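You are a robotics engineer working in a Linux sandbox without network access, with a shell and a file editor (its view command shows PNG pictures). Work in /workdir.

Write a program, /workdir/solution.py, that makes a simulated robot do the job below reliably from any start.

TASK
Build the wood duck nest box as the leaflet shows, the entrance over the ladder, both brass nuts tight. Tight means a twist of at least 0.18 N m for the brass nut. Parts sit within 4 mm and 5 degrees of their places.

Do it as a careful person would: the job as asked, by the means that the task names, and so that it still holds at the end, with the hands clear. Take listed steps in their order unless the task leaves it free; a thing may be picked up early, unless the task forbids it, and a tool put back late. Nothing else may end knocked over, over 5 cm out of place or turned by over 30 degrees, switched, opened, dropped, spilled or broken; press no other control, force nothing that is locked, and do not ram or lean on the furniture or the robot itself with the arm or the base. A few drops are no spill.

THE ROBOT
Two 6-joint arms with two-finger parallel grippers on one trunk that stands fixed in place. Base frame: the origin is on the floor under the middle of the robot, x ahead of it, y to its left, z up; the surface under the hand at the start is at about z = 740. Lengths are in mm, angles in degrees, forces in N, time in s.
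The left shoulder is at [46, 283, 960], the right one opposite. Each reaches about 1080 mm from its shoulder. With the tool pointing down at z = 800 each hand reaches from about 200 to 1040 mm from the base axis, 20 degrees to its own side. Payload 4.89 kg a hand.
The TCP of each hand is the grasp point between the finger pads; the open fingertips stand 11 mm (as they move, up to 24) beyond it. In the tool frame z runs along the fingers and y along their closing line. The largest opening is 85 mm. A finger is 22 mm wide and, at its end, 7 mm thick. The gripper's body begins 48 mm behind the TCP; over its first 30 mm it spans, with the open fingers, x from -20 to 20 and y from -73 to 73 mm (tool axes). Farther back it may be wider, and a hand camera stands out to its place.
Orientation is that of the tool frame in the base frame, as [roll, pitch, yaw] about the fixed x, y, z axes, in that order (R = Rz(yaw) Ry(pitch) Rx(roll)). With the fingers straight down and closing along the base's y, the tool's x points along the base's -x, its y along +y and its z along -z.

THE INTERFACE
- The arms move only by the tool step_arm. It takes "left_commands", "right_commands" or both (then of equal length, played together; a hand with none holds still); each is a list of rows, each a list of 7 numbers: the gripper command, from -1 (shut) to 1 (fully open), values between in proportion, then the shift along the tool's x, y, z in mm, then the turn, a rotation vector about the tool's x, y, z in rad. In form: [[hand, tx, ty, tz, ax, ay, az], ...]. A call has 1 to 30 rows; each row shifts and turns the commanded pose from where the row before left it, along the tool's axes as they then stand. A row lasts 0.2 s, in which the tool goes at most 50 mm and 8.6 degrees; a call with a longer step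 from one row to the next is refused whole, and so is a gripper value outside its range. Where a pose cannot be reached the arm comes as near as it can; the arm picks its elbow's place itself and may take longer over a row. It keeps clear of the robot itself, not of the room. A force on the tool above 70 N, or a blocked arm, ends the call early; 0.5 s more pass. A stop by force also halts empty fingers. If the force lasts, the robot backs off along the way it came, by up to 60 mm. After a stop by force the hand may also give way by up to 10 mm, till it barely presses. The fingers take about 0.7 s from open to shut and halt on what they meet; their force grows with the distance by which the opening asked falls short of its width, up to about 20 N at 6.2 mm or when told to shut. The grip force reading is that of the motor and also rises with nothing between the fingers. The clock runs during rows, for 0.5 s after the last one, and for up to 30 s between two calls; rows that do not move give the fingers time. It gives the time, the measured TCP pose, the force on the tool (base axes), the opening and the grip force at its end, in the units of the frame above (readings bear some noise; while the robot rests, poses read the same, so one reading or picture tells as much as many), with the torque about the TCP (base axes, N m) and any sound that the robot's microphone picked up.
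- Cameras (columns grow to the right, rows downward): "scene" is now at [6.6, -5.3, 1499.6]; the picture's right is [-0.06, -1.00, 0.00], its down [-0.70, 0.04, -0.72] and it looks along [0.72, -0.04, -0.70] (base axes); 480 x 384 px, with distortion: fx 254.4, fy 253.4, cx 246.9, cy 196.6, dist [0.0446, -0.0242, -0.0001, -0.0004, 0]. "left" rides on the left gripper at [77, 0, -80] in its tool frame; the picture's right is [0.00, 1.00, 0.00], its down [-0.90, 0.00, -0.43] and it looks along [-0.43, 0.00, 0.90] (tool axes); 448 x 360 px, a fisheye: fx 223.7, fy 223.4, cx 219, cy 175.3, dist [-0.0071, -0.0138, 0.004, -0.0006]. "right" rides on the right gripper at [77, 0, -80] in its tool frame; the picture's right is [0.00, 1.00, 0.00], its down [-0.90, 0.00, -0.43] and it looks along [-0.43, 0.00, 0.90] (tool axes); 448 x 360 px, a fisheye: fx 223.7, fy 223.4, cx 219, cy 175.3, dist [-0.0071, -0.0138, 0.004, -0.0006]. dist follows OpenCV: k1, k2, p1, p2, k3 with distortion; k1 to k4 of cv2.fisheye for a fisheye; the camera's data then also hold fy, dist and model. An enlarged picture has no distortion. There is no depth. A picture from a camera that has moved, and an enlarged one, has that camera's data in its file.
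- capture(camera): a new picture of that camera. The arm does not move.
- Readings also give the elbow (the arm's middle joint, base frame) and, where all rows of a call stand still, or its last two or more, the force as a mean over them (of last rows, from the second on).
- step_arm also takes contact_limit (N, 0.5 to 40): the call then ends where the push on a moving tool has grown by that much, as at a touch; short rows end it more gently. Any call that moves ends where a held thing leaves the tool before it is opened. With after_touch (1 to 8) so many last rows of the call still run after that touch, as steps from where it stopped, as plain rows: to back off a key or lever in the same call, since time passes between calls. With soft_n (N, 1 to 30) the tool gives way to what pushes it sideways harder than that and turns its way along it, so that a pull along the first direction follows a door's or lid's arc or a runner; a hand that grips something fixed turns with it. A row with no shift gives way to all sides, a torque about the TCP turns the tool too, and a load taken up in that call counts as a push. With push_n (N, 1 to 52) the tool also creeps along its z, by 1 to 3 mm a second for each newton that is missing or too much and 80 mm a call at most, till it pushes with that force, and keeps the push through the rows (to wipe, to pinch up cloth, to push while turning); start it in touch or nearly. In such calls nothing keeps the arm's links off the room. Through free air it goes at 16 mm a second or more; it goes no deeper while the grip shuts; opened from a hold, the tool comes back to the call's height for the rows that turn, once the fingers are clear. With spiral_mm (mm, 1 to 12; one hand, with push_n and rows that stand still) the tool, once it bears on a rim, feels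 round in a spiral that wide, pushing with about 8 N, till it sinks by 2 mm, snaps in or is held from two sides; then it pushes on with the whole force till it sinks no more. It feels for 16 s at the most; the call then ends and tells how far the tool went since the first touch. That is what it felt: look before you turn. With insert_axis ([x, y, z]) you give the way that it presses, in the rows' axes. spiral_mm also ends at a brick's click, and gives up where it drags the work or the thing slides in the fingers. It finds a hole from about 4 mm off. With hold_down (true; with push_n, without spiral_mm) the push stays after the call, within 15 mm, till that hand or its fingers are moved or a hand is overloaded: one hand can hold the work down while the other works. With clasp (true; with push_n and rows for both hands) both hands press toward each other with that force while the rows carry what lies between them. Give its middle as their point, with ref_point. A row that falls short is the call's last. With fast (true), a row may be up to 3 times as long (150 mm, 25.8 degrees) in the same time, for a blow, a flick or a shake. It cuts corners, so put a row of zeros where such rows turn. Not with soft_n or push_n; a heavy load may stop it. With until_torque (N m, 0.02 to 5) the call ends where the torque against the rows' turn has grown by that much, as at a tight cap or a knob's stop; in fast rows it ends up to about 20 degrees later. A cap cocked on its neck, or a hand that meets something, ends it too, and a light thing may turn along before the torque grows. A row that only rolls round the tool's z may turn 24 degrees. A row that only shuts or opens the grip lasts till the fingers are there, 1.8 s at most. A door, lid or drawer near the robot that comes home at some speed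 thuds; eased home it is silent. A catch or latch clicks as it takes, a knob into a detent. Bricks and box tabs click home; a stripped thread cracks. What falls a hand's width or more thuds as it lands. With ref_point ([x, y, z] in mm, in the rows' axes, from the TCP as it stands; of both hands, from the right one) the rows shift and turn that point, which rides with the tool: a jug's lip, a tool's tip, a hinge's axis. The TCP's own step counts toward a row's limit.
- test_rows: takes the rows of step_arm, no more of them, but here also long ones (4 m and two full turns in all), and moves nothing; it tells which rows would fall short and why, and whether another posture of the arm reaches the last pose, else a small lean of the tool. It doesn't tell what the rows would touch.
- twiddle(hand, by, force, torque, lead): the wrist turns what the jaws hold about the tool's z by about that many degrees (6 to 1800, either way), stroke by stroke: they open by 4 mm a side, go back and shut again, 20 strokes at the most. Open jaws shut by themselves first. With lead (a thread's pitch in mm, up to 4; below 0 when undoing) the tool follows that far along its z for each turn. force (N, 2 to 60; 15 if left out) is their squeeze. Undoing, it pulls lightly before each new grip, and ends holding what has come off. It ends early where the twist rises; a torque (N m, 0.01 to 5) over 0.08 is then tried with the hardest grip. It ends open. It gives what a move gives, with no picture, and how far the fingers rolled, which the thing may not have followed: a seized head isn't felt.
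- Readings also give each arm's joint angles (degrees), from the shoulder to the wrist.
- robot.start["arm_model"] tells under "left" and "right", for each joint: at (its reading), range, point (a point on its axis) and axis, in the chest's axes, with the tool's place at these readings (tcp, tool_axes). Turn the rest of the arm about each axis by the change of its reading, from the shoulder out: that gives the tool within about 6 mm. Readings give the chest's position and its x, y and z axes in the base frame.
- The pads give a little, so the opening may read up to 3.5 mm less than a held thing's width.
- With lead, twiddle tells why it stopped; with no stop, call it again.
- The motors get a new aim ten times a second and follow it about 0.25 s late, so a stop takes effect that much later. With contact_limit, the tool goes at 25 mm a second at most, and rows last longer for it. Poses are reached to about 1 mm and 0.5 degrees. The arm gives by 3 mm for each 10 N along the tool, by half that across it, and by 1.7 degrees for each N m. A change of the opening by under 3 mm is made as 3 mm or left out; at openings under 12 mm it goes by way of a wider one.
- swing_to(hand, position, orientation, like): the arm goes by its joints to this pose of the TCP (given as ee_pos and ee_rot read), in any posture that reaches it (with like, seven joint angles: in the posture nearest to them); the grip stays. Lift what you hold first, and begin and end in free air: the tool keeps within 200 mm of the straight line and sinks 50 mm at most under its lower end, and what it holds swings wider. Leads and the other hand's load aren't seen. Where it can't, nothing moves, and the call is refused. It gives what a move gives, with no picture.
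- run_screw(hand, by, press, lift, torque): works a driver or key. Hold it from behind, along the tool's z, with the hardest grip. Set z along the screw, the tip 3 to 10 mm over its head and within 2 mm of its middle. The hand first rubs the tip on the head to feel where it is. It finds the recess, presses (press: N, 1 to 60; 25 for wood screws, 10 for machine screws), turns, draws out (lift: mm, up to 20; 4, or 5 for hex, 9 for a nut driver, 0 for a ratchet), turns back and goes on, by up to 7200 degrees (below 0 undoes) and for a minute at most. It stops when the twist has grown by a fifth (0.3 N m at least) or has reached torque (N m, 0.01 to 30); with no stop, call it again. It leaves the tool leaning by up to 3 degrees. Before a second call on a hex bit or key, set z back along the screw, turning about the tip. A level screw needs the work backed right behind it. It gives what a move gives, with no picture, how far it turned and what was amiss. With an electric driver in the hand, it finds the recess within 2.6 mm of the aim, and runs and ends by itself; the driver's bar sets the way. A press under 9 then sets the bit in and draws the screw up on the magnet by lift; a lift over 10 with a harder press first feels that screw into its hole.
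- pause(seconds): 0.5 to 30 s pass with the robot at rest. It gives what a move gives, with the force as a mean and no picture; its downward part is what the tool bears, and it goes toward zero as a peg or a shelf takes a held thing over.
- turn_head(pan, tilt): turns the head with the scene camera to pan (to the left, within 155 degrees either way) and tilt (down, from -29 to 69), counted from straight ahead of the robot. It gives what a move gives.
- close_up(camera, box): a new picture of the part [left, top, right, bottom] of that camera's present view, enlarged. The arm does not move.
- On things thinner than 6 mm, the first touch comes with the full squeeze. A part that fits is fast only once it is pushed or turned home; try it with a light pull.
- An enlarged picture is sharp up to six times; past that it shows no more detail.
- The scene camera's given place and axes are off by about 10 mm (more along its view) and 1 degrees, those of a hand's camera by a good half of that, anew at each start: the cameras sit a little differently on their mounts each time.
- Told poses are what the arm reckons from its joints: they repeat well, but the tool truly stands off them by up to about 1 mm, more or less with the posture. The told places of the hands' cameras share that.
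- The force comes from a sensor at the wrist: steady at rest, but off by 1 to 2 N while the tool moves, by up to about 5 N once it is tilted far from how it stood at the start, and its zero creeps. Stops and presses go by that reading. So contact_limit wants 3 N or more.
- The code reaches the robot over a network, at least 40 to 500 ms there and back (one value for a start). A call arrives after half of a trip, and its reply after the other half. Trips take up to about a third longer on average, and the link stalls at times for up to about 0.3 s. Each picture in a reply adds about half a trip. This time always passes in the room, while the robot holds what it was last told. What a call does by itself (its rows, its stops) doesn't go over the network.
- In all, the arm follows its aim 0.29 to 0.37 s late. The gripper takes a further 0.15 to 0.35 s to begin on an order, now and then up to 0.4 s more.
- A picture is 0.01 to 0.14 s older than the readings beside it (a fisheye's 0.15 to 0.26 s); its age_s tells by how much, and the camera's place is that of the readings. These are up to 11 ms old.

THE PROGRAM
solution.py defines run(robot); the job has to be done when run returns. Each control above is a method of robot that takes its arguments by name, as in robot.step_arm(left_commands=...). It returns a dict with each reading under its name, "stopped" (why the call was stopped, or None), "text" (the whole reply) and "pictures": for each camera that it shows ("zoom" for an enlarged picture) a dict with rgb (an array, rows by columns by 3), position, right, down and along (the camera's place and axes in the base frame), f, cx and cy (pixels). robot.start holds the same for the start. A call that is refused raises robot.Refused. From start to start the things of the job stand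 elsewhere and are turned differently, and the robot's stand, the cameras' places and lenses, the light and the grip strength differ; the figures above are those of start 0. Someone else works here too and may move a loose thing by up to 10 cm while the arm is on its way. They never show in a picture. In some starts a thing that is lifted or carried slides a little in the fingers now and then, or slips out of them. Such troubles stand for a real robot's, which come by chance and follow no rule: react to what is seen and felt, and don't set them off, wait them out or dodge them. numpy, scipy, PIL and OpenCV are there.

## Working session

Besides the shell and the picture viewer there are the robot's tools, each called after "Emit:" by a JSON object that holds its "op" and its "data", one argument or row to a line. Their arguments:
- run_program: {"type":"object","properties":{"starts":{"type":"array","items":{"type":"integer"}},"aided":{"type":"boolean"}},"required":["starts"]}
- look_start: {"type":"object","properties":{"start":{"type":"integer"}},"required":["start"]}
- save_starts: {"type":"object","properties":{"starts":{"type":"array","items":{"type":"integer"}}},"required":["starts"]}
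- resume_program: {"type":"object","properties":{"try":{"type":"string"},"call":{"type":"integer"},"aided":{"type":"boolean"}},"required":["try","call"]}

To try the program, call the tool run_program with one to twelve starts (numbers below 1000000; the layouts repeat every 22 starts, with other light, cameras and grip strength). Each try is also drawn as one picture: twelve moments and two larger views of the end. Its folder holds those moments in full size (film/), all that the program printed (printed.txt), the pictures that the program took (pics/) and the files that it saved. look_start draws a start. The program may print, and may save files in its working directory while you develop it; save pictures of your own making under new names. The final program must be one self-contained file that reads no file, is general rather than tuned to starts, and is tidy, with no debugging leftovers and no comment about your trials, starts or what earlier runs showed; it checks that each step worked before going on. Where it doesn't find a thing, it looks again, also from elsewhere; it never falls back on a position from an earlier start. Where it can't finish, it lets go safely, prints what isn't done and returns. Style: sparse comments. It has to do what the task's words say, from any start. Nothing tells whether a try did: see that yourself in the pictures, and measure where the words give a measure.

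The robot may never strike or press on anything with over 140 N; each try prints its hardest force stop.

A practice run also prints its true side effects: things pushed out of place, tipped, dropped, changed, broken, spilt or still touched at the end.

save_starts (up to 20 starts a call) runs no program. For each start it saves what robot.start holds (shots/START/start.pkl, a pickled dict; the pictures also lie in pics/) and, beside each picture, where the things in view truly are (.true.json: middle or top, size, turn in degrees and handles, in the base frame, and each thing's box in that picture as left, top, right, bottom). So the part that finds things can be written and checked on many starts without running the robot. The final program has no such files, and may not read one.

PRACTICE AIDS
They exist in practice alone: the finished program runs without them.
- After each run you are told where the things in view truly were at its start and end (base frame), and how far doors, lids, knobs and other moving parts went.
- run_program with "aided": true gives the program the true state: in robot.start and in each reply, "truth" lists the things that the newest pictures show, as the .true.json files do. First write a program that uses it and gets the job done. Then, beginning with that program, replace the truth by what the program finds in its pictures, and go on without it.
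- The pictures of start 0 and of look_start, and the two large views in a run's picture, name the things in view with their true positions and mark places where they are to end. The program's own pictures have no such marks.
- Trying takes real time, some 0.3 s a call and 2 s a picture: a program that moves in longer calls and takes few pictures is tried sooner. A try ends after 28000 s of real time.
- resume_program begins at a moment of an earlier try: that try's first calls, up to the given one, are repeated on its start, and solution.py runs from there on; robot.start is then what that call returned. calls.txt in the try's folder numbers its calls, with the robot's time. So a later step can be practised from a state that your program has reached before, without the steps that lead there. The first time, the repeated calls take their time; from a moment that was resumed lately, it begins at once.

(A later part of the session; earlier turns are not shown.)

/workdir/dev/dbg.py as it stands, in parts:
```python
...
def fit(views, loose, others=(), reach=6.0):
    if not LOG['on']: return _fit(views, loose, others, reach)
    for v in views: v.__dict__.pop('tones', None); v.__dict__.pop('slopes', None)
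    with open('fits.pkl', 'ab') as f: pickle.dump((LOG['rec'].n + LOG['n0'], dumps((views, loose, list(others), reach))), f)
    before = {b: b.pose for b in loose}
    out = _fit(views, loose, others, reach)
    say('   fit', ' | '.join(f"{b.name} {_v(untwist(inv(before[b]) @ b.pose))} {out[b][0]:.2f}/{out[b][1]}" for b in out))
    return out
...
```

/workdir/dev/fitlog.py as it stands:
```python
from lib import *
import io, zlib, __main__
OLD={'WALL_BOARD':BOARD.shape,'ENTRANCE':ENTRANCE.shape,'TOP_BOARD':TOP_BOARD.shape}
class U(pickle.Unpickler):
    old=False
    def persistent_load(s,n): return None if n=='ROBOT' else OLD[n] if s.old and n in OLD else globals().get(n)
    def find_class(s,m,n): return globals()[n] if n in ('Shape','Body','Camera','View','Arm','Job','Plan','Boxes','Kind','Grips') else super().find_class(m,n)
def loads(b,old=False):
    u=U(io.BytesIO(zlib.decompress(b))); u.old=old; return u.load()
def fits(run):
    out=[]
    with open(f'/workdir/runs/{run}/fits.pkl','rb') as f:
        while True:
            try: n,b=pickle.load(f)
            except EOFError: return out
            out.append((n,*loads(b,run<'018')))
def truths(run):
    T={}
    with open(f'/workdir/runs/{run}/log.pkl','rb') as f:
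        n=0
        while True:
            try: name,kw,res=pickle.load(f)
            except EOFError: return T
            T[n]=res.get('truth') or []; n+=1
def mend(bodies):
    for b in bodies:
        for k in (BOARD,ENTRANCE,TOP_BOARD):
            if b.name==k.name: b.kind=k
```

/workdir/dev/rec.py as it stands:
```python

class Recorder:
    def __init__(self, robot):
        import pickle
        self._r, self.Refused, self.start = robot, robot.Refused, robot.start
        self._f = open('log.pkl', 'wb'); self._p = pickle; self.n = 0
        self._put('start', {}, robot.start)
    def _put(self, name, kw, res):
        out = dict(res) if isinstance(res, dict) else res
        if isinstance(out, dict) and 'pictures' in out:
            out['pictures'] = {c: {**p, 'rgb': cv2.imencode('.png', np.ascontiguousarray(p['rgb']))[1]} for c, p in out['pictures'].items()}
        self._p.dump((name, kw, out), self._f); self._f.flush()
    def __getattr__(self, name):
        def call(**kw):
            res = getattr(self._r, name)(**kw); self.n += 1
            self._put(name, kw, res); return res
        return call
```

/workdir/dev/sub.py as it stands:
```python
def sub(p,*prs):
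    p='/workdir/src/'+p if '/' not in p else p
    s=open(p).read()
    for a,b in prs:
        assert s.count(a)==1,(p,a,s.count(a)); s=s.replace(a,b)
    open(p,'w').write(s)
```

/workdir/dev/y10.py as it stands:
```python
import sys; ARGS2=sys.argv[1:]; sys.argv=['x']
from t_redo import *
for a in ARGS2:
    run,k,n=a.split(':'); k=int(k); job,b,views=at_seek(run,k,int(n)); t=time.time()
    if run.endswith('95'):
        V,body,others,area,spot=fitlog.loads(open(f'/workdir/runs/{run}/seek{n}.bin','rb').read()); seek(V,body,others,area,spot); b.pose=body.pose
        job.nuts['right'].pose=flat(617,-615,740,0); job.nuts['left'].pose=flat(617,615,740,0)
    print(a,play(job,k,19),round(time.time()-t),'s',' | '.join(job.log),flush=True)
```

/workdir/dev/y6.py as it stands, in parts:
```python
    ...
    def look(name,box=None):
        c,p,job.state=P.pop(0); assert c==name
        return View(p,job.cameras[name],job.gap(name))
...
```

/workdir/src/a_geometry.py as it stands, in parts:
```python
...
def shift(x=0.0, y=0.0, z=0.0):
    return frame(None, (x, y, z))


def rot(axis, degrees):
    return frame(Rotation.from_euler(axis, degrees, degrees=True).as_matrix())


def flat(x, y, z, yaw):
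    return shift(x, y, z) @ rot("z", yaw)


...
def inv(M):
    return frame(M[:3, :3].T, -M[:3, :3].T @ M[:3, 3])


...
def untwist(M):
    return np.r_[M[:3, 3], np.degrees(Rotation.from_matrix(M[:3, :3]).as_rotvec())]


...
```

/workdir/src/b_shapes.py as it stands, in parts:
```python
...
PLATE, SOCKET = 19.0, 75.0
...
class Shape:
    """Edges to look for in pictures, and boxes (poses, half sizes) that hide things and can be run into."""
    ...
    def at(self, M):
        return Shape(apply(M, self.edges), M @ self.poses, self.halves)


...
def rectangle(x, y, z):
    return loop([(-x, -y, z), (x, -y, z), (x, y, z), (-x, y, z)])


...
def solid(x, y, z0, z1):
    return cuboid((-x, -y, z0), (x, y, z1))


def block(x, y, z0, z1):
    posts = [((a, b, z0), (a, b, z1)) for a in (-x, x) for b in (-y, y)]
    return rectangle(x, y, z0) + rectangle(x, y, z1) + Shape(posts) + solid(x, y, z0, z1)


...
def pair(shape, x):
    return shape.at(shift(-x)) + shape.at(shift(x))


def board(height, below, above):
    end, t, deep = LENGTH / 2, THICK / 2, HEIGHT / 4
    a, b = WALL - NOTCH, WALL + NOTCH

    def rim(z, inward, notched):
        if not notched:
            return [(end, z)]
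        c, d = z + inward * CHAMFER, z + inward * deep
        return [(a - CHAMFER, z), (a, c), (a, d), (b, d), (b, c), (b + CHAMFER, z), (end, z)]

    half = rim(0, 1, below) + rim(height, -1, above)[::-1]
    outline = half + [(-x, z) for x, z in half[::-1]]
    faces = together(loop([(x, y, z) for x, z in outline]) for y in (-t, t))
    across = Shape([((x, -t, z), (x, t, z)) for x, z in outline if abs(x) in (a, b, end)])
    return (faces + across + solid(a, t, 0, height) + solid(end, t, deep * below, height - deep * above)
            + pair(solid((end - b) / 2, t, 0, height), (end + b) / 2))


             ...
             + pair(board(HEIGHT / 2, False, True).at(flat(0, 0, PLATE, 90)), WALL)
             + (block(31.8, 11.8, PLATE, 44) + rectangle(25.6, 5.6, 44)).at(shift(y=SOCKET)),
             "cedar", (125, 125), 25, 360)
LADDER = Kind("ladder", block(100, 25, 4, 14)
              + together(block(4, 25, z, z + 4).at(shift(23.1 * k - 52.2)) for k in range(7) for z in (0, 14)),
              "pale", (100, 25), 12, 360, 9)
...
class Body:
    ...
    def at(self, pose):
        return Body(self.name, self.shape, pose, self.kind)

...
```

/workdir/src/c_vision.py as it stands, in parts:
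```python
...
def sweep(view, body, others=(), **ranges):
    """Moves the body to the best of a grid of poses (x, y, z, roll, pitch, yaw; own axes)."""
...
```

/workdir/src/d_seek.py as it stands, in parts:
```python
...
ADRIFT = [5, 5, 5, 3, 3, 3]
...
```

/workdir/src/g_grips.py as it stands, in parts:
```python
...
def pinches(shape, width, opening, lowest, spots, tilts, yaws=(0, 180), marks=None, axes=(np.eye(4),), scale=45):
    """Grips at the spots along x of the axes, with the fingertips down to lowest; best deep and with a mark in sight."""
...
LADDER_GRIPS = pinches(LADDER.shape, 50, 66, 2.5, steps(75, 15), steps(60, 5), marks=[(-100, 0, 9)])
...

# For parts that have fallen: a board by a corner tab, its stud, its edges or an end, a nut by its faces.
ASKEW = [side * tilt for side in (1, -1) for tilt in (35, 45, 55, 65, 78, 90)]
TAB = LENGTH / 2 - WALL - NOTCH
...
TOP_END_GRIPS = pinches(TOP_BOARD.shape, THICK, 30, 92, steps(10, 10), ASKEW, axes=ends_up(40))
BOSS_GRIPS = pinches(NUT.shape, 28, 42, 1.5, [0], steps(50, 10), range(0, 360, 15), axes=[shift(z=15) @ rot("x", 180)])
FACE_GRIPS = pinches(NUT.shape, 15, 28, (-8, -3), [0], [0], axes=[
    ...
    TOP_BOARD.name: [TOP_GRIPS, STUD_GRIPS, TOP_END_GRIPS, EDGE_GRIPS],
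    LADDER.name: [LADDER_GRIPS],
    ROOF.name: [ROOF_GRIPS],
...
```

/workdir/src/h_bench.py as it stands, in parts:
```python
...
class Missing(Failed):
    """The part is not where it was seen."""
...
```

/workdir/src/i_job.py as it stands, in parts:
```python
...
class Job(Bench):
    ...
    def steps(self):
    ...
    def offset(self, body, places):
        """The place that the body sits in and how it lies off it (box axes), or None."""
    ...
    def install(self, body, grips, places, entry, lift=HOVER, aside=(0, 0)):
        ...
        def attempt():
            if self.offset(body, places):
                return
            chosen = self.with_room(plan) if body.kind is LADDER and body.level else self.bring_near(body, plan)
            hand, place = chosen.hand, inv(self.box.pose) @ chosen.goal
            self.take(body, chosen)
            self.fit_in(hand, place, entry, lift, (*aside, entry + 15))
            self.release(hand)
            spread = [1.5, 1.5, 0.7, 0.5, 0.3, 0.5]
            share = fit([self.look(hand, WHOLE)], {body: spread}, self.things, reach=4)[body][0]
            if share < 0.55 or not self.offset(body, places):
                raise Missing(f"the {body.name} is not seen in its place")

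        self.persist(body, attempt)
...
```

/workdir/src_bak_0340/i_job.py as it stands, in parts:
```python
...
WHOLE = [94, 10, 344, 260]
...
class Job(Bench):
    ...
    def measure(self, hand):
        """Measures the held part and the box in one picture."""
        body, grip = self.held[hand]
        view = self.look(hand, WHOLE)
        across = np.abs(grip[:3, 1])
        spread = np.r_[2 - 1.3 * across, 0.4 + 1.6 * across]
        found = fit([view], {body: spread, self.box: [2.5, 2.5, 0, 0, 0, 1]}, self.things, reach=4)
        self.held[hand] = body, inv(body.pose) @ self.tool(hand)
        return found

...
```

```bash
cd /workdir; f(){ grep -av PADDING runs/025_start$1/printed.txt | awk -v a=$2 -v b=$3 '{if($1+0>0)n=$1+0} n>=a&&n<=b' | cut -c1-190; echo; }; f 107 385 470 | grep -v "took\|installed\|seat True"| head -40; f 99 148 160; f 99 403 470 | head -30
```

```text
 387    fit roof half [0.3 0.5 -0.1 0.3 0.0 -0.1] 0.93/212
 387 == 20 a roof half  t=932 real=69090
 390    fit roof half [-1.8 0.9 0.0 -0.0 0.0 0.1] 0.86/241
 395    fit roof half [0.2 0.9 -0.6 0.0 0.0 -0.2] 0.94/206
 395    fit floor [-0.5 -0.4 -0.0 0.0 -0.0 -0.1] 0.90/30
 397    step_arm right {'contact_limit': 6} [615.8 -1.1 1183.9] F [-0.6 0.1 1.0] gap 20.1 -> CONTACT | 
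 400    fit roof half [0.1 0.0 0.5 -0.3 -0.3 0.0] 0.86/237
 400 == 21 the batten  t=963 real=69143
 402    fit batten [-0.7 -0.5 0.0 0.0 0.0 -0.0] 0.99/165
 407    fit batten [-0.3 1.1 -1.0 -0.3 -0.3 0.0] 0.99/149
 407    fit floor [-0.4 -0.6 0.0 0.0 -0.0 -0.0] 0.77/283
 409    step_arm right {'contact_limit': 6} [684.0 -12.3 1183.0] F [-0.5 -0.4 1.1] gap 44.1 -> CONTACT | 
 412    fit batten [0.1 -0.1 1.1 0.0 -0.1 0.1] 0.99/162
 412 == 22 the right nut  t=989 real=69191
 414    fit nut [-0.2 -0.3 0.0 -0.0 0.0 -0.0] 0.98/141
 419    fit nut [0.9 0.9 0.1 -0.2 -0.5 0.0] 0.94/50
 419    fit floor [1.2 0.2 0.0 -0.0 0.0 -0.0] 0.92/436
 421    step_arm right {'contact_limit': 6} [685.3 -97.5 1200.2] F [0.0 -0.5 0.4] gap 27.0 -> CONTACT | 
 424    twiddle right {'by': 1800, 'lead': 1, 'torque': 0.3} [683.5 -96.4 1197.4] F [0.4 0.4 -0.0] gap 41.0 -> None | 990.0
 425    twiddle right {'by': 1800, 'lead': 1, 'torque': 0.3} [683.9 -96.3 1194.9] F [-0.0 -0.3 0.2] gap 41.0 -> None | 900.0
 426    twiddle right {'by': 1800, 'lead': 1, 'torque': 0.3} [683.0 -96.2 1194.1] F [-0.4 -0.3 0.2] gap 40.7 -> the twist at the wrist rose to the torque asked for | 280.0
 428 == 23 the left nut  t=1182 real=69716
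 431    fit nut [-0.3 1.1 0.0 -0.0 -0.0 -0.0] 0.99/140
 435    step_arm left {} [666.3 543.7 850.3] F [-0.7 -0.5 -0.5] gap 0.0 -> stopped in row 5 (left hand): the held thing left the tool; the commanded pose is now the measured one | 
the nut slipped out of the left hand: trying again
 442   SEEK nut True spot [635 551 760] middle [670.2 567.5 740.1] 35 x [0.78 0.55 0.31] z [-0.26 -0.17 0.95]
 448   SEEK nut True spot [670 567 741] middle [668.2 566.7 748.3] 81 x [0.16 0.99 0.02] z [0.02 0.01 -1.00]
 450    fit nut [-0.1 0.5 -1.2 0.0 -0.0 0.0] 0.81/206
 455    step_arm left {} [722.8 564.5 838.3] F [-0.2 -0.1 -1.0] gap 0.0 -> stopped in row 4 (left hand): the held thing left the tool; the commanded pose is now the measured one | 
the nut slipped out of the left hand: trying again
 462   SEEK nut True spot [680 564 760] middle [680.7 564.2 740.9] -136 x [-0.72 -0.69 0.08] z [0.06 0.06 1.00]
 468   SEEK nut True spot [681 564 742] middle [680.9 565.1 749.0] -3 x [1.00 -0.05 0.04] z [0.04 0.01 -1.00]

 149    step_arm left {'contact_limit': 6} [583.5 -10.9 945.4] F [0.3 1.9 -1.2] gap 14.8 -> CONTACT | 
 150    step_arm left {'push_n': 8, 'spiral_mm': 4} [583.6 -7.8 921.3] F [-0.2 0.8 6.2] gap 14.8 -> None | 
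 150   seat True [4.3 -1.3 -0.0 -0.1 -0.3 -3.2] box [679.4 0.2 740.0] 0.4
 153    fit wall board [-0.1 -0.1 -0.1 0.0 -0.0 0.1] 0.92/147
the wall board is not seen in its place: trying again
 159   SEEK wall board True spot [584 5 833] middle [584.1 4.3 869.1] 87 x [0.05 1.00 -0.00] z [-0.01 0.00 1.00]

 403    step_arm left {'contact_limit': 6} [615.0 7.1 1184.5] F [-1.1 0.1 -0.5] gap 20.1 -> CONTACT | 
 403   seat True [0.2 0.0 0.0 -0.1 -0.2 -0.0] box [682.6 3.4 740.0] -2.3
 406    fit roof half [-0.9 0.3 0.3 0.4 0.1 -0.1] 0.91/267
 406   installed roof half [-0.5 0.6 0.0 0.0 0.0 -0.2]
 406 == 21 the batten  t=867 real=68997
 409    fit batten [0.0 -0.1 0.0 0.0 0.0 0.0] 0.00/157
the batten is not where it was: trying again
 415   SEEK batten True spot [761 -556 760] middle [834.3 -564.7 745.9] -162 x [-0.95 -0.31 0.00] z [-0.03 0.08 1.00]
 417    fit batten [-0.0 -0.2 -0.3 0.0 0.1 0.1] 0.97/160
 420   took batten BATTEN_GRIPS right at [834.4 -565.0 739.6] -162 [-0.03 0.08 1.00] grip [42.0 -0.0 25.3] [-0.12 0.00 -0.99] off [0.4 0.0 -0.2 0.0 0.0 0.0] gap 44.5
 421    SOUND ['heard: thud']
 421    step_arm right {} [826.0 -445.0 1024.1] F [-0.2 -1.8 -0.2] gap 26.2 -> stopped in row 10 (right hand): the held thing left the tool; the commanded pose is now the measured one | 
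the batten slipped out of the right hand: trying again
 428   SEEK batten True spot [851 -526 760] middle [885.2 -496.0 746.0] 44 x [0.72 0.70 0.00] z [-0.00 -0.00 1.00]
 430    fit batten [0.0 0.2 -0.0 -0.0 0.0 0.1] 1.00/156
 433   took batten BATTEN_GRIPS right at [885.0 -495.8 740.0] 44 [-0.00 0.00 1.00] grip [6.1 0.0 26.1] [0.24 -0.00 -0.97] off [0.2 0.0 -0.3 -0.1 0.0 0.2] gap 44.1
 434    SOUND ['heard: thud']
 434    step_arm right {} [782.1 -244.4 1235.2] F [0.2 -1.2 -0.4] gap 8.4 -> stopped in row 16 (right hand): the held thing left the tool; the commanded pose is now the measured one | 
the batten slipped out of the right hand: trying again
 441   SEEK batten True spot [846 -312 760] middle [812.8 -280.3 773.2] 58 x [0.53 0.83 -0.16] z [0.28 0.00 0.96]
 443    fit batten [0.0 0.1 -0.5 -0.0 -0.2 0.1] 0.96/169
 446   took batten BATTEN_GRIPS right at [810.9 -280.3 767.0] 58 [0.28 -0.00 0.96] grip [-13.9 0.0 26.1] [0.24 0.00 -0.97] off [-0.2 0.0 0.0 0.0 -0.1 -0.1] gap 44.1
 448    fit batten [0.2 -0.4 1.9 0.1 0.7 -0.1] 1.00/138
 448    fit floor [1.0 -0.5 0.0 0.0 0.0 0.2] 0.67/249
 450    step_arm right {'contact_limit': 6} [682.7 -11.1 1184.5] F [-0.4 -0.8 1.2] gap 44.1 -> CONTACT | 
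 450   seat True [0.3 -0.3 -0.0 -0.3 0.1 0.1] box [682.6 3.4 740.0] -2.3
 453    fit batten [-0.6 -0.4 -0.0 0.0 -0.1 -0.1] 0.99/158
 453   installed batten [1.2 -0.5 0.0 0.0 0.0 0.2]
 453 == 22 the right nut  t=976 real=69171
 455    fit nut [-1.1 0.6 0.0 -0.0 0.0 -0.0] 0.99/139
```

```bash
cd /workdir/dev; python - <<'E'
from sub import sub
sub('b_shapes.py',('''             + (block(31.8, 11.8, PLATE, 44) + rectangle(25.6, 5.6, 44)).at(shift(y=SOCKET)),''','''             + tube(31.8, 11.8, 6.2, PLATE, 44).at(shift(y=SOCKET)),'''),
('''def board(height, below, above):''','''def tube(x, y, wall, z0, z1):
    return (Shape(block(x, y, z0, z1).edges) + rectangle(x - wall, y - wall, z1)
            + pair(solid(wall / 2, y, z0, z1), x - wall / 2) + pair(solid(wall / 2, x, z0, z1), y - wall / 2).at(rot("z", 90)))


def board(height, below, above):'''))
E
cat > y11.py <<'E'
DEBUG=True
from fitlog import *
SP=[1.5,1.5,0.7,0.5,0.3,0.5]
for d in sorted(glob.glob('../runs/02[045]_*')):
  run=d.split('/')[-1]
  try: F=fits(run)
  except: continue
  for n,views,loose,others,reach in F:
    b=list(loose)[0]
    if len(loose)==1 and list(loose[b])==SP:
        p=b.pose
        s0,c0=fit(views,loose,others,reach)[b]
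        if s0>0.62: continue
        out=f'{run} {n} {b.name} {s0:.2f}/{c0}'
        b.pose=p
        sweep(views[0],b,others,z=steps(8,1),pitch=steps(5,1)); s,c=fit(views,{b:SP},others,4)[b]; out+=f' | sweep {s:.2f} {untwist(inv(p)@b.pose).round(1)}'
        b.pose=p
        s,c=fit(views,{b:ADRIFT},others,8)[b]; out+=f' | adrift {s:.2f} {untwist(inv(p)@b.pose).round(1)}'
        print(out)
E
python y11.py
```

```text
020_start79 179 wall board 0.46/215 | sweep 0.49 [ 0.1 -1.9 -0.  -0.3 -1.   0.3] | adrift 0.85 [ 0.5 -2.2 -3.7  1.8 -1.   0.2]
024_start89 88 ladder 0.39/399 | sweep 0.40 [ 0.1 -0.5 -6.  -0.  -5.   0.1] | adrift 0.42 [-1.3 -1.9 -1.7 -1.  -0.4  0. ]
025_start107 60 ladder 0.43/401 | sweep 0.76 [-0.6 -0.4 -4.9 -0.   0.1 -0.4] | adrift 0.88 [-1.3 -0.4 -6.4  0.   2.8 -0.6]
```

```bash
cd /workdir/dev; cat mk.py; python - <<'E'
from sub import sub
sub('i_job.py',('''            spread = [1.5, 1.5, 0.7, 0.5, 0.3, 0.5]
            share = fit([self.look(hand, WHOLE)], {body: spread}, self.things, reach=4)[body][0]
            if share < 0.55 or not self.offset(body, places):
                raise Missing(f"the {body.name} is not seen in its place")
''','''            view = self.look(hand, WHOLE)
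            for spread, reach in (([1.5, 1.5, 0.7, 0.5, 0.3, 0.5], 4), (ADRIFT, 8)):
                if fit([view], {body: spread}, self.things, reach)[body][0] > 0.55 and self.offset(body, places):
                    return
            raise Missing(f"the {body.name} is not seen in its place")
'''))
sub('g_grips.py',('''# For parts that have fallen: a board by a corner tab, its stud, its edges or an end, a nut by its faces.
''','''# For parts that have fallen: a board by a corner tab, its stud, its edges or an end; the ladder by two cleats or
# its faces; a nut by its faces.
'''),
('''BOSS_GRIPS =''','''CLEAT_GRIPS = pinches(LADDER.shape, 31, 38, 14.5, steps(10, 10), steps(30, 10), axes=[
    flat(x, 0, 0, 90) for x in (-17.5, 5.5, 28.6)])
RUNG_GRIPS = pinches(LADDER.shape, 18, 30, 3, (-18, 5, 28, 52, 75), steps(60, 10), axes=[
    shift(z=9) @ rot("x", turn) for turn in (90, -90)])
BOSS_GRIPS ='''),
("LADDER.name: [LADDER_GRIPS],","LADDER.name: [LADDER_GRIPS, RUNG_GRIPS, CLEAT_GRIPS],"))
E
python y10.py 024_start95:1:49 2>&1 | cut -c1-400
```

```text
"""mk.py LAST [run step] [-q] [NAME=value ...] : development solution.py; prints the call to resume at"""
import sys, glob, base64, os
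quick='-q' in sys.argv; argv=[a for a in sys.argv if a!='-q' and '=' not in a]; sets=[a for a in sys.argv if '=' in a]
last=int(argv[1]); cp=''
if len(argv)>2:
    b=open(f'/workdir/runs/{argv[2]}/check{argv[3]}.bin','rb').read(); cp=base64.b64encode(b).decode()
    print([l.strip() for l in open(f'/workdir/runs/{argv[2]}/printed.txt') if f'== {argv[3]} ' in l])
s=''.join(open(f).read() for f in sorted(glob.glob('/workdir/src/[a-y]_*.py'))+['/workdir/dev/rec.py','/workdir/dev/dbg.py'])
s+=f'LAST={last}\nQUICK={quick}\nCHECKPOINT={cp!r}\nDROPS=0\nSEED=0\nDROP_STEPS=range(99)\n'+'\n'.join(sets)+'\n'+open('/workdir/dev/hook.py').read()
compile(s,'solution.py','exec'); open('/workdir/solution.py','w').write(s)
024_start95:1:49 OK 9 s lad:r x-18 t2 r39/68 c14/38->688,-12,-90 | lad:r x-20 t40 r31/44 c10/15 | way32 c7 | flo:l x-98 t15 r49/52 c40/40->683,-0,0 | plumb left [[-1.0, 0.0, 0.0], [0.0, 0.0, -1.0]] | wal:l x-73 t21 r50/57 c4/17 | wal:r x-11 t0 r70/70 c7/40 | wal:r x-11 t0 r70/70 c7/40 | wal:l x-11 t0 r70/34 c7/40 | wal:l x-55 t0 r65/70 c7/16 | wal:r x-11 t0 r70/69 c7/40 | wal:r x-11 t0 r70/68 c7/4
```

```bash
cd /workdir; wc -l src/*.py; diff -r src src_bak_1130; cat dev/build.sh; cat dev/mk.py
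```

```text
    95 src/a_geometry.py
   182 src/b_shapes.py
   267 src/c_vision.py
   154 src/d_finding.py
   167 src/d_seek.py
   146 src/e_arms.py
   182 src/f_rig.py
   105 src/g_grips.py
   302 src/h_bench.py
   476 src/i_job.py
  2076 total
diff -r src/b_shapes.py src_bak_1130/b_shapes.py
73,77d72
< def tube(x, y, wall, z0, z1):
<     return (Shape(block(x, y, z0, z1).edges) + rectangle(x - wall, y - wall, z1)
<             + pair(solid(wall / 2, y, z0, z1), x - wall / 2) + pair(solid(wall / 2, x, z0, z1), y - wall / 2).at(rot("z", 90)))
< 
< 
127c122
<              + tube(31.8, 11.8, 6.2, PLATE, 44).at(shift(y=SOCKET)),
---
>              + (block(31.8, 11.8, PLATE, 44) + rectangle(25.6, 5.6, 44)).at(shift(y=SOCKET)),
diff -r src/g_grips.py src_bak_1130/g_grips.py
79,80c79
< # For parts that have fallen: a board by a corner tab, its stud, its edges or an end; the ladder by two cleats or
< # its faces; a nut by its faces.
---
> # For parts that have fallen: a board by a corner tab, its stud, its edges or an end, a nut by its faces.
90,93d88
< CLEAT_GRIPS = pinches(LADDER.shape, 31, 38, 14.5, steps(10, 10), steps(30, 10), axes=[
<     flat(x, 0, 0, 90) for x in (-17.5, 5.5, 28.6)])
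< RUNG_GRIPS = pinches(LADDER.shape, 18, 30, 3, (-18, 5, 28, 52, 75), steps(60, 10), axes=[
<     shift(z=9) @ rot("x", turn) for turn in (90, -90)])
101c96
<     LADDER.name: [LADDER_GRIPS, RUNG_GRIPS, CLEAT_GRIPS],
---
>     LADDER.name: [LADDER_GRIPS],
diff -r src/i_job.py src_bak_1130/i_job.py
332,336c332,335
<             view = self.look(hand, WHOLE)
<             for spread, reach in (([1.5, 1.5, 0.7, 0.5, 0.3, 0.5], 4), (ADRIFT, 8)):
<                 if fit([view], {body: spread}, self.things, reach)[body][0] > 0.55 and self.offset(body, places):
<                     return
<             raise Missing(f"the {body.name} is not seen in its place")
---
>             spread = [1.5, 1.5, 0.7, 0.5, 0.3, 0.5]
>             share = fit([self.look(hand, WHOLE)], {body: spread}, self.things, reach=4)[body][0]
>             if share < 0.55 or not self.offset(body, places):
>                 raise Missing(f"the {body.name} is not seen in its place")
#!/bin/bash
# usage: build.sh [extra files...]  -> /workdir/solution.py
cd /workdir; cat src/[a-y]_*.py "$@" > solution.py; python -c "import ast;ast.parse(open('solution.py').read())"; wc -l solution.py
"""mk.py LAST [run step] [-q] [NAME=value ...] : development solution.py; prints the call to resume at"""
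import sys, glob, base64, os
quick='-q' in sys.argv; argv=[a for a in sys.argv if a!='-q' and '=' not in a]; sets=[a for a in sys.argv if '=' in a]
last=int(argv[1]); cp=''
if len(argv)>2:
    b=open(f'/workdir/runs/{argv[2]}/check{argv[3]}.bin','rb').read(); cp=base64.b64encode(b).decode()
    print([l.strip() for l in open(f'/workdir/runs/{argv[2]}/printed.txt') if f'== {argv[3]} ' in l])
s=''.join(open(f).read() for f in sorted(glob.glob('/workdir/src/[a-y]_*.py'))+['/workdir/dev/rec.py','/workdir/dev/dbg.py'])
s+=f'LAST={last}\nQUICK={quick}\nCHECKPOINT={cp!r}\nDROPS=0\nSEED=0\nDROP_STEPS=range(99)\n'+'\n'.join(sets)+'\n'+open('/workdir/dev/hook.py').read()
compile(s,'solution.py','exec'); open('/workdir/solution.py','w').write(s)
```

```bash
cd /workdir; cat src/i_job.py
```

```text
# ---------------------------------------------------------------- the job

TIGHT = 0.3  # N m
LEAD_IN = 5.0  # height over the batten at which a nut meets the thread


def either_way(place):
    return [place, place @ rot("z", 180)]


class Job(Bench):
    """The box's axes are the floor's: the ladder and the entrance are on its +y side."""

    def __init__(self, robot):
        super().__init__(robot)
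        self.box, self.nearer, self.nuts, self.studs = None, None, {}, {}

    def steps(self):
        yield "finding the parts", self.begin
        yield "the ladder", self.ladder
        yield "bringing the floor within reach", lambda: self.slide(self.site())
        yield "standing the ladder upright", self.plumb
        yield "bringing the roof within reach", self.gather
        for layer in range(3):
            for hand in ("left", "right"):
                name = "front" if hand == "left" else "back"
                yield f"{name} wall {layer + 1}", functools.partial(self.wall, hand, layer)
            for hand in ("right", "left"):
                yield f"a side wall {layer + 1}", functools.partial(self.side_wall, hand, layer)
        for hand in HANDS:
            yield f"the {hand} top board", functools.partial(self.top_board, hand)
        for side in (1, -1):
            yield "a roof half", functools.partial(self.roof, side)
        yield "the batten", self.batten
        for hand in ("right", "left"):
            yield f"the {hand} nut", functools.partial(self.nut, hand)

    # -- making room

    def begin(self):
        self.survey()
        self.box, = self.parts(FLOOR)
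        self.nearer = HANDS[int(self.lane[1, 3] < 0)]
        self.nuts = dict(zip(HANDS, sorted(self.parts(NUT), key=lambda nut: -nut.pose[1, 3])))

    def put_aside(self, hand):
        """Takes a nut out of the lane, to lie beyond the rack on the side of the arm that will screw it on."""
        nut, y = self.nuts[hand], self.lane[1, 3]
        stud = apply(self.site(), (0, SIDE[hand] * WALL, 0))

        def plan():
            for side in np.copysign(1, stud[1]) * np.array([1, -1]):
                bounds = sorted(y + side * d for d in (520, 640))
                spots = self.free_spots(nut, NUT.half, (self.area[0] + 50, 900, *bounds), [0], 8)[:4]
                goals = [spot @ rot("z", yaw) for spot in spots for yaw in (0, 90, 180, 270)]
                chosen = self.plan(nut, NUT_GRIPS, goals)
                if chosen:
                    return chosen
            return None

        def attempt():
            if abs(nut.pose[1, 3] - y) < 250:
                chosen = self.with_room(plan) if nut.level else self.bring_near(nut, plan)
                self.take(nut, chosen)
                self.set_down(chosen.hand, chosen.goal)

        try:
            self.persist(nut, attempt)
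        except Unseen as why:
            print(f"{why}: it may show once the racks are empty")
            self.things.remove(nut)
        except GiveUp as why:
            print(f"{why}: it stays where it lies for now")

    def with_room(self, plan):
        """Gives the plan; where there is none, first slides the floor to where there is one."""
        chosen, start = plan(), self.box.pose
        if chosen:
            return chosen
        poses = [self.lane @ flat(x, y, 0, yaw) for x in (120, 160, 200, 240) for y in (0, -30, 30)
                 for yaw in (0, 90, -90, 180)]
        for pose in sorted(poses, key=lambda p: np.dot(apart(start, p), (1, 2))):
            self.box.pose = pose
            chosen = plan()
            self.box.pose = start
            if chosen and self.slideway(pose) is not None:
                self.slide(pose)
                break
        chosen = plan()
        if chosen is None:
            raise Failed("no grip is within reach")
        return chosen

    def slideway(self, goal):
        """Poses by which the floor can slide to the goal, or None."""
        start = self.box.pose
        turn = wrap(yaw_of(goal) - yaw_of(start))
        yaws = yaw_of(start) + np.linspace(0, turn, 2 + int(abs(turn) / 6))
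        spots = apply(self.lane, grid((-80, 330, -100, 101), 0, 10))
        poses = np.array([rot("z", yaw) for yaw in yaws]) + np.zeros(spots.shape[:2] + (1, 1, 1))
        poses[..., :3, 3] = spots[:, :, None]
        obstacles = self.obstacles([self.box, self.table])
        free = np.array([Boxes.of(solid(125, 125, 0, 74), row.reshape(-1, 4, 4)).distance(obstacles) for row in poses])
        free = free.reshape(poses.shape[:3])
        cells, poses, free = np.argwhere(free > 3), poses[free > 3], free[free > 3]
        tree = cKDTree(cells)
        graph = tree.sparse_distance_matrix(tree, 1.8, output_type="coo_matrix")
        graph.data *= 1 + (14 / free[graph.col]) ** 2
        first, last = (int((np.linalg.norm(poses[:, :2, 3] - M[:2, 3], axis=1) + 15 * np.abs(cells[:, 2] - k)).argmin())
                       for M, k in ((start, 0), (goal, len(yaws) - 1)))
        nodes = shortest(graph, first, last)
        if nodes is None or apart(poses[first], start)[0] > 25 or apart(poses[last], goal)[0] > 25:
            return None
        way = np.r_[[[*start[:3, 3], yaws[0]]], np.c_[poses[nodes, :3, 3], yaws[cells[nodes, 2]]], [[*goal[:3, 3], yaws[-1]]]]
        for _ in range(3):
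            way[1:-1] = (way[:-2] + way[1:-1] + way[2:]) / 3
        return np.array([flat(*pose) for pose in way])

    def haul(self, path):
        """The grip that takes the floor furthest along the path, and the poses that it covers."""
        own, obstacles = Boxes.of(self.box.shape, np.eye(4)), self.obstacles([self.box, self.table])
        options, opening = [], FLOOR_GRIPS.opening
        for hand in HANDS:
            costs = FLOOR_GRIPS.costs + self.access(hand, path[0] @ FLOOR_GRIPS.poses, HOVER, opening, obstacles)
            for grip, cost in zip(FLOOR_GRIPS.poses[costs < np.inf], costs[costs < np.inf]):
                tools = path @ grip
                room = np.minimum(*(self.arms[hand].joints(shift(z=z) @ tools)[1] for z in (0, HOVER)))
                options.append((np.r_[room > 5, False].argmin() - 1.5 * cost, hand, grip, cost, room))
        best, merit = None, -np.inf
        for hope, hand, grip, cost, room in sorted(options, key=lambda option: -option[0]):
            if hope <= merit:
                break
            bulk = self.bulk(hand, path @ grip, opening)
            count = np.r_[(room > 5) & (bulk.distance(obstacles) > 8) & (bulk.within(path).distance(own) > 6), False].argmin()
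            if count > 1 and count - 1.5 * cost > merit:
                best, merit = Plan(hand, FLOOR_GRIPS, grip, path[:count]), count - 1.5 * cost
        return best

    def slide(self, goal):
        def attempt():
            path = self.slideway(goal)
            plan = None if path is None else self.haul(path)
            if plan is None:
                raise Failed("the floor can't be slid into place")
            self.take(self.box, plan)
            stopped = self.play(plan.hand, paced(plan.goal @ self.held[plan.hand][1], 14, 4), rest=1)
            self.put_down(plan.hand)
            if stopped:
                raise Missing("the floor was held up")
            self.confirm(plan.hand, self.box)

        for _ in range(8):
            distance, angle = apart(self.box.pose, goal)
            if distance < 7 and angle < 3:
                return
            self.persist(self.box, attempt)
        raise Failed("the floor does not follow the hand")

    def site(self):
        y = self.lane[1, 3]
        return flat(self.area[0] + 115, y - np.clip(0.4 * y, 0, 36), TABLE, 0)

    def bring_near(self, body, plan):
        """Gives the plan; where there is none, first lays or stands the body where there is one."""
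        for _ in range(6):
            chosen = plan()
            if chosen:
                return chosen
            standing = functools.partial(self.relay, body, either_side_up(body.kind), plan)
            relay = standing()
            if not relay and body.kind.colour in ("cedar", "brass"):
                relay = self.relay(body, tipped(body.kind), standing)
            if relay:
                self.take(body, relay)
                self.set_down(relay.hand, relay.goal)
            else:
                self.draw(body)
        raise Failed(f"the {body.name} can't be brought to its place")

    def relay(self, body, attitudes, plan):
        """A way to put the body down at a place from which the plan works, or None."""
        start, goals, tried = body.pose, self.places(body, attitudes), set()
        if body.kind is NUT and not self.parts(ROOF):
            goals += [self.box.pose @ flat(-105, 0, RIDGE + 12, yaw) for yaw in range(0, 360, 60)]
        options = [option for grips in HOLDS[body.name] for option in self.plans(body, grips, goals, margin=1)]
        for _, relay in sorted(options, key=lambda option: option[0] + apart(option[1].goal, self.lane)[0] / 150):
            spot = (*relay.goal[:2, 3].round(), round(yaw_of(relay.goal)) % (body.kind.period or 1))
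            if spot in tried or len(tried) >= 60:
                continue
            tried.add(spot)
            body.pose = relay.goal
            body.face_up()
            works, body.pose = plan(), start
            if works and self.route(relay.hand, raised(start @ relay.grip, HOVER), shift(z=35) @ relay.goal @ relay.grip,
                                    relay.grips.width, (body, relay.grip), self.obstacles([body])):
                return relay
        return None

    def ease(self, body, obstacles):
        """The cost of getting hold of the body, or at least of pressing on it."""
        return min((grips.costs + self.access(hand, body.pose @ grips.poses, HOVER, grips.opening, obstacles)).min(initial=np.inf)
                   for hand in HANDS for grips in HOLDS[body.name] + [presses(body)])

    def gather(self):
        """Draws out the parts that the finished box would put out of reach."""
        boards = [board for rack in self.racks.values() for board in rack.boards]
        tower = Boxes.of(solid(125, 125, 0, RIDGE + STUD), self.box.pose)

        def attempt(body):
            for _ in range(3):
                later = Boxes.join([self.obstacles([body, self.table] + boards), tower])
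                if self.ease(body, later) < np.inf or self.ease(body, self.obstacles([body, self.table])) == np.inf:
                    return
                self.draw(body, later)

        for part in self.parts(ROOF) + self.parts(BATTEN):
            self.persist(part, functools.partial(attempt, part))

    def draw(self, body, later=None):
        """Presses on a flat part and draws it to where it is easier to get at, now or among the later obstacles."""
        obstacles, touches, best = self.obstacles([body, self.table]), presses(body), (np.inf,)
        tools = body.pose @ touches.poses
        first = {hand: touches.costs + self.access(hand, tools, 30, touches.opening, obstacles) for hand in HANDS}
        for x, y in itertools.product(range(0, -161, -40), range(-200, 201, 50)):
            way = between(np.eye(4), shift(x, y), 8)
            free = Boxes.of(body.shape, way @ body.pose).distance(obstacles)
            if math.hypot(x, y) < 30 or free.min() < min(free[0] - 0.5, 12) or free[-1] < 12:
                continue
            after = min(self.ease(body.at(way[-1] @ body.pose), later or obstacles), 40) + (math.hypot(x, y) + x) / 80
            for hand in HANDS:
                total = after + first[hand] + np.max(
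                    [self.access(hand, M @ tools, 30, touches.opening, obstacles) for M in way[2::2]], axis=0)
                if total.min(initial=np.inf) < best[0]:
                    best = total.min(), hand, touches.poses[total.argmin()], way[-1]
        if best[0] == np.inf:
            raise Blocked(f"the {body.name} is out of reach")
        _, hand, touch, move = best
        self.call_up(hand)
        self.go(hand, shift(z=30) @ body.pose @ touch, touches.opening)
        self.confirm(hand, body)
        self.line(hand, shift(z=-6) @ body.pose @ touch, 10, contact_limit=5)
        self.press(hand, 8)
        self.line(hand, move @ self.tool(hand), 6, push_n=8, insert_axis=self.downward(hand))
        body.pose = move @ body.pose
        self.line(hand, shift(z=30) @ self.tool(hand), 20)
        self.line(hand, shift(z=30) @ body.pose @ touch, 20, rest=1)
        self.confirm(hand, body)

    # -- building

    def downward(self, hand):
        return [float(v) for v in -self.tool(hand)[2, :3]]

    def press(self, hand, force, **options):
        return self.play(hand, [self.tool(hand)], rest=3, push_n=force, insert_axis=self.downward(hand), **options)

    def sight(self, view):
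        """Where the box shows in the view; its known place follows while it is bare, or if it has been moved."""
        others = [b for b in self.things if b is not self.box]

        def fitted(start, extent=0):
            shown = self.box.at(self.box.pose @ start)
            if extent:
                sweep(view, shown, others, x=steps(extent, 3), y=steps(extent, 3), yaw=steps(3, 3))
            return *fit([view], {shown: [2, 2, 0, 0, 0, 0.7]}, others, reach=4)[shown], shown.pose

        share, count, pose = found = fitted(np.eye(4))
        if share < 0.6 and count > 150:
            elsewhere = [fitted(shift(x, y), 36) for x in (-70, 0, 70) for y in (-70, 0, 70)]
            better = [option for option in elsewhere if option[0] > max(0.6, share + 0.15) and option[1] > 150]
            share, count, pose = max(better, key=lambda option: (option[0] - 0.45) * option[1], default=found)
        moved = np.dot(apart(pose, self.box.pose), (1, 2)) > 4.5
        if share > 0.6 and count > 150 and moved or share > 0.5 and self.box.shape is FLOOR.shape:
            self.box.pose = pose
        return pose if (share > 0.45 or count < 150) and apart(pose, self.box.pose)[0] < 3 else self.box.pose

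    def seat(self, hand, goal, entry, spiral):
        """Lowers the held part from the height where it enters; tells whether it went home."""
        body, grip = self.held[hand]
        self.line(hand, shift(z=entry + 6) @ goal @ grip, 10, rest=1)
        self.line(hand, shift(z=-5) @ goal @ grip, 10, contact_limit=6)
        home = goal[2, 3] + min(6, entry / 2)
        if body.pose[2, 3] > home:
            self.press(hand, 8, spiral_mm=spiral)
        elif body.pose[2, 3] > goal[2, 3] + 2.5:
            self.press(hand, 8)
        if body.pose[2, 3] > home:
            return False
        body.pose = shift(z=goal[2, 3] - body.pose[2, 3]) @ body.pose
        self.held[hand] = body, inv(body.pose) @ self.tool(hand)
        return True

    def fit_in(self, hand, place, entry, lift, aside):
        """Carries the held part beside its place, measures both and lowers it home."""
        body = self.held[hand][0]
        for trust, spiral in ((1 if body.kind is NUT else 0.5, 4), (1, 6), (0, 8), (0.5, 10)):
            known, over = self.box.pose, shift(*aside) @ self.box.pose @ place
            self.go(hand, over @ self.held[hand][1], by=[raised(self.tool(hand), lift)])
            shown = self.sight(self.measure(hand))
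            goal = between(self.box.pose, shown, [trust])[0] @ place
            if apart(known, self.box.pose)[0] < 12 and self.seat(hand, goal, entry, spiral):
                return
            lift = max(over[2, 3] - body.pose[2, 3], 0)
        raise Failed(f"the {body.name} does not go home")

    def offset(self, body, places):
        """The place that the body sits in and how it lies off it (box axes), or None."""
        pose = inv(self.box.pose) @ body.pose
        place = min(places, key=lambda p: apart(p, pose)[1])
        middle = apply(place, body.centre)
        off = pose @ inv(place)
        moved = apply(off, middle) - middle
        if np.linalg.norm(moved / (5, 5, 3.5)) > (2 if body.kind is LADDER else 1) or apart(place, pose)[1] > 5:
            return None
        return place, shift(*middle) @ flat(*moved[:2], 0, yaw_of(off)) @ shift(*-middle)

    def install(self, body, grips, places, entry, lift=HOVER, aside=(0, 0)):
        """Makes the body part of the box, in one of the places (box axes); gives how it lies off that."""
        def plan():
            return self.plan(body, grips, [self.box.pose @ p for p in places], lift, max(entry + 15, HOVER))

        def attempt():
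            if self.offset(body, places):
                return
            chosen = self.with_room(plan) if body.kind is LADDER and body.level else self.bring_near(body, plan)
            hand, place = chosen.hand, inv(self.box.pose) @ chosen.goal
            self.take(body, chosen)
            self.fit_in(hand, place, entry, lift, (*aside, entry + 15))
            self.release(hand)
            view = self.look(hand, WHOLE)
            for spread, reach in (([1.5, 1.5, 0.7, 0.5, 0.3, 0.5], 4), (ADRIFT, 8)):
                if fit([view], {body: spread}, self.things, reach)[body][0] > 0.55 and self.offset(body, places):
                    return
            raise Missing(f"the {body.name} is not seen in its place")

        self.persist(body, attempt)
        place, off = self.offset(body, places)
        self.things.remove(body)
        self.box.shape += body.shape.at(place if body.kind is LADDER else off @ place)
        return off

    def ladder(self):
        for hand in sorted(HANDS, key=lambda h: abs(self.nuts[h].pose[1, 3] - self.lane[1, 3])):
            self.put_aside(hand)
        self.install(self.parts(LADDER)[0], LADDER_GRIPS, [place @ ON_END for place in either_way(FOOT)], 25)

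    def plumb(self):
        """The ladder can come to rest leaning in its socket; a pinch across its top rights it."""
        plan = self.plan(self.box, PLUMB_GRIPS, [self.box.pose])
        if plan is None:
            raise Failed("the ladder's top is out of reach")
        hand, self.ajar[plan.hand] = plan.hand, PLUMB_GRIPS.opening
        self.call_up(hand)
        self.go(hand, shift(z=HOVER) @ self.box.pose @ plan.grip, PLUMB_GRIPS.opening)
        for _ in range(6):
            view, floor = self.look(hand, WHOLE), Body.of(FLOOR, self.box.pose)
            ladder = Body("ladder", STANDING, floor.pose @ FOOT)
            sweep(view, ladder, [floor], roll=steps(5, 0.5))
            found = fit([view], {ladder: [1, 1, 0, 2, 0.3, 0.5], floor: [2, 2, 0, 0, 0, 1]}, reach=3)
            if found[floor][0] > 0.6:
                self.box.pose = between(self.box.pose, floor.pose, [0.5])[0]
            middle = apply(inv(floor.pose @ FOOT) @ ladder.pose, 100 * UP)
            if found[ladder][0] > 0.5 and abs(middle[1]) < 2.2:
                return
            if not self.line(hand, floor.pose @ plan.grip, 10, rest=1, contact_limit=4):
                self.grip(hand, 0)
                self.grip(hand, PLUMB_GRIPS.width + 4)
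            self.release(hand)
        raise Failed("the ladder does not stand upright")

    def next_board(self, hand, kind, place, lift, aside):
        """Installs a board from that hand's rack; one that has fallen among the others may have to wait."""
        racks = self.racks[hand].boards + self.racks[HANDS[hand == "left"]].boards
        boards = [board for board in racks if board in self.things and board.kind is kind]
        for board in boards:
            try:
                return self.install(board, HOLDS[kind.name][0], either_way(place), 55, lift, aside)
            except GiveUp as why:
                if board.level or board is boards[-1]:
                    raise
                print(f"{why}: another one goes first")

    def wall(self, hand, layer):
        kind = ENTRANCE if (hand, layer) == ("left", 2) else BOARD
        place = shift(0, SIDE[hand] * WALL, PLATE + layer * HEIGHT)
        self.next_board(hand, kind, place, HEIGHT + 15, (0, 18 * SIDE[hand]))

    def side_wall(self, hand, layer):
        place = flat(WALL if hand == self.nearer else -WALL, 0, PLATE + (layer + 0.5) * HEIGHT, 90)
        self.next_board(hand, BOARD, place, HEIGHT + 15, (-18, 0))

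    def top_board(self, hand):
        place = shift(0, SIDE[hand] * WALL, PLATE + 3 * HEIGHT)
        off = self.next_board(hand, TOP_BOARD, place, 70, (0, 18 * SIDE[hand]))
        self.studs[hand] = (off @ place)[:2, 3]

    def onto_pegs(self, body, grips, place, entry, aside=(0, 0)):
        """Installs a part where the top boards truly stand, and learns from it where their studs are."""
        front, back = self.studs["left"], self.studs["right"]
        crown = flat(*(front + back) / 2, 0, math.degrees(math.atan2(back[0] - front[0], front[1] - back[1])))
        off = self.install(body, grips, either_way(crown @ place), entry, HOVER, aside)
        for hand in HANDS:
            self.studs[hand] = (self.studs[hand] + (off @ crown @ shift(y=SIDE[hand] * WALL))[:2, 3]) / 2

    def roof(self, side):
        half = max(self.parts(ROOF), key=lambda roof: SIDE[self.nearer] * roof.pose[1, 3])
        self.onto_pegs(half, ROOF_GRIPS, flat(side * DOWEL, 0, RIDGE, 90), 18, (10 * side, 0))

    def batten(self):
        self.onto_pegs(self.parts(BATTEN)[0], BATTEN_GRIPS, flat(0, 0, RIDGE + 12, 90), 25)

    def nut(self, side):
        nut, thread = self.nuts[side], shift(*self.studs[side], RIDGE + 24 + LEAD_IN)
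        if nut not in self.things:
            self.things.append(self.search(nut, nut.pose))

        def plan():
            return self.plan(nut, UPRIGHT_GRIPS, [self.box.pose @ thread @ rot("z", a) for a in range(0, 360, 60)], drop=16)

        def attempt():
            chosen = self.bring_near(nut, plan)
            hand, place, tool = chosen.hand, inv(self.box.pose) @ chosen.goal, chosen.goal @ chosen.grip
            inward = unit((self.arms[hand].base - tool[:3, 3]) * (1, 1, 0))
            self.take(nut, chosen)
            self.fit_in(hand, place, 8, HOVER, 8 * inward - 26 * tool[:3, 0] + 20 * UP)
            self.tighten(hand, chosen.grip)

        self.persist(nut, attempt)
        self.things.remove(nut)
        self.box.shape += nut.shape.at(shift(z=-LEAD_IN) @ thread)

    def tighten(self, hand, grip):
        """Takes a fresh grip on the nut that sits on its stud, and runs it down."""
        nut, self.held[hand] = self.held[hand][0], None
        self.grip(hand, self.ajar[hand])
        self.line(hand, levelled(nut.pose, nut.pose[2, 3]) @ grip, 10, rest=1, contact_limit=4)
        turned, tight = 0, False
        for _ in range(6):
            tight = "torque asked" in str(self.call("twiddle", hand=hand, by=1800, lead=1, torque=TIGHT))
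            turned += self.state.get("fingers rolled", 0)
            if tight or self.gap(hand) < 10:
                break
        cocked = tight and turned < 720
        if cocked:
            self.call("twiddle", hand=hand, by=-turned - 180, lead=-1)
        self.release(hand, shift(z=22) @ self.tool(hand))
        if cocked or not tight:
            raise Missing("the nut did not run down its thread")

    def clear_hands(self):
        for hand in HANDS:
            with contextlib.suppress(Failed):
                if self.held[hand]:
                    self.put_down(hand)
            with contextlib.suppress(Failed):
                if self.held[hand]:
                    self.line(hand, shift(z=TABLE - self.tool(hand)[2, 3]) @ self.tool(hand), 10, contact_limit=4)
                    self.release(hand)
            with contextlib.suppress(Failed):
                self.park(hand)


def run(robot):
    job = Job(robot)
    to_do = list(job.steps())
    try:
        while to_do:
            to_do[0][1]()
            to_do.pop(0)
    except Failed as why:
        print(f"Stopped: {why}. Not done: {', '.join(name for name, _ in to_do)}.")
    else:
        print("The nest box is built and both nuts are tight.")
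    job.clear_hands()
```

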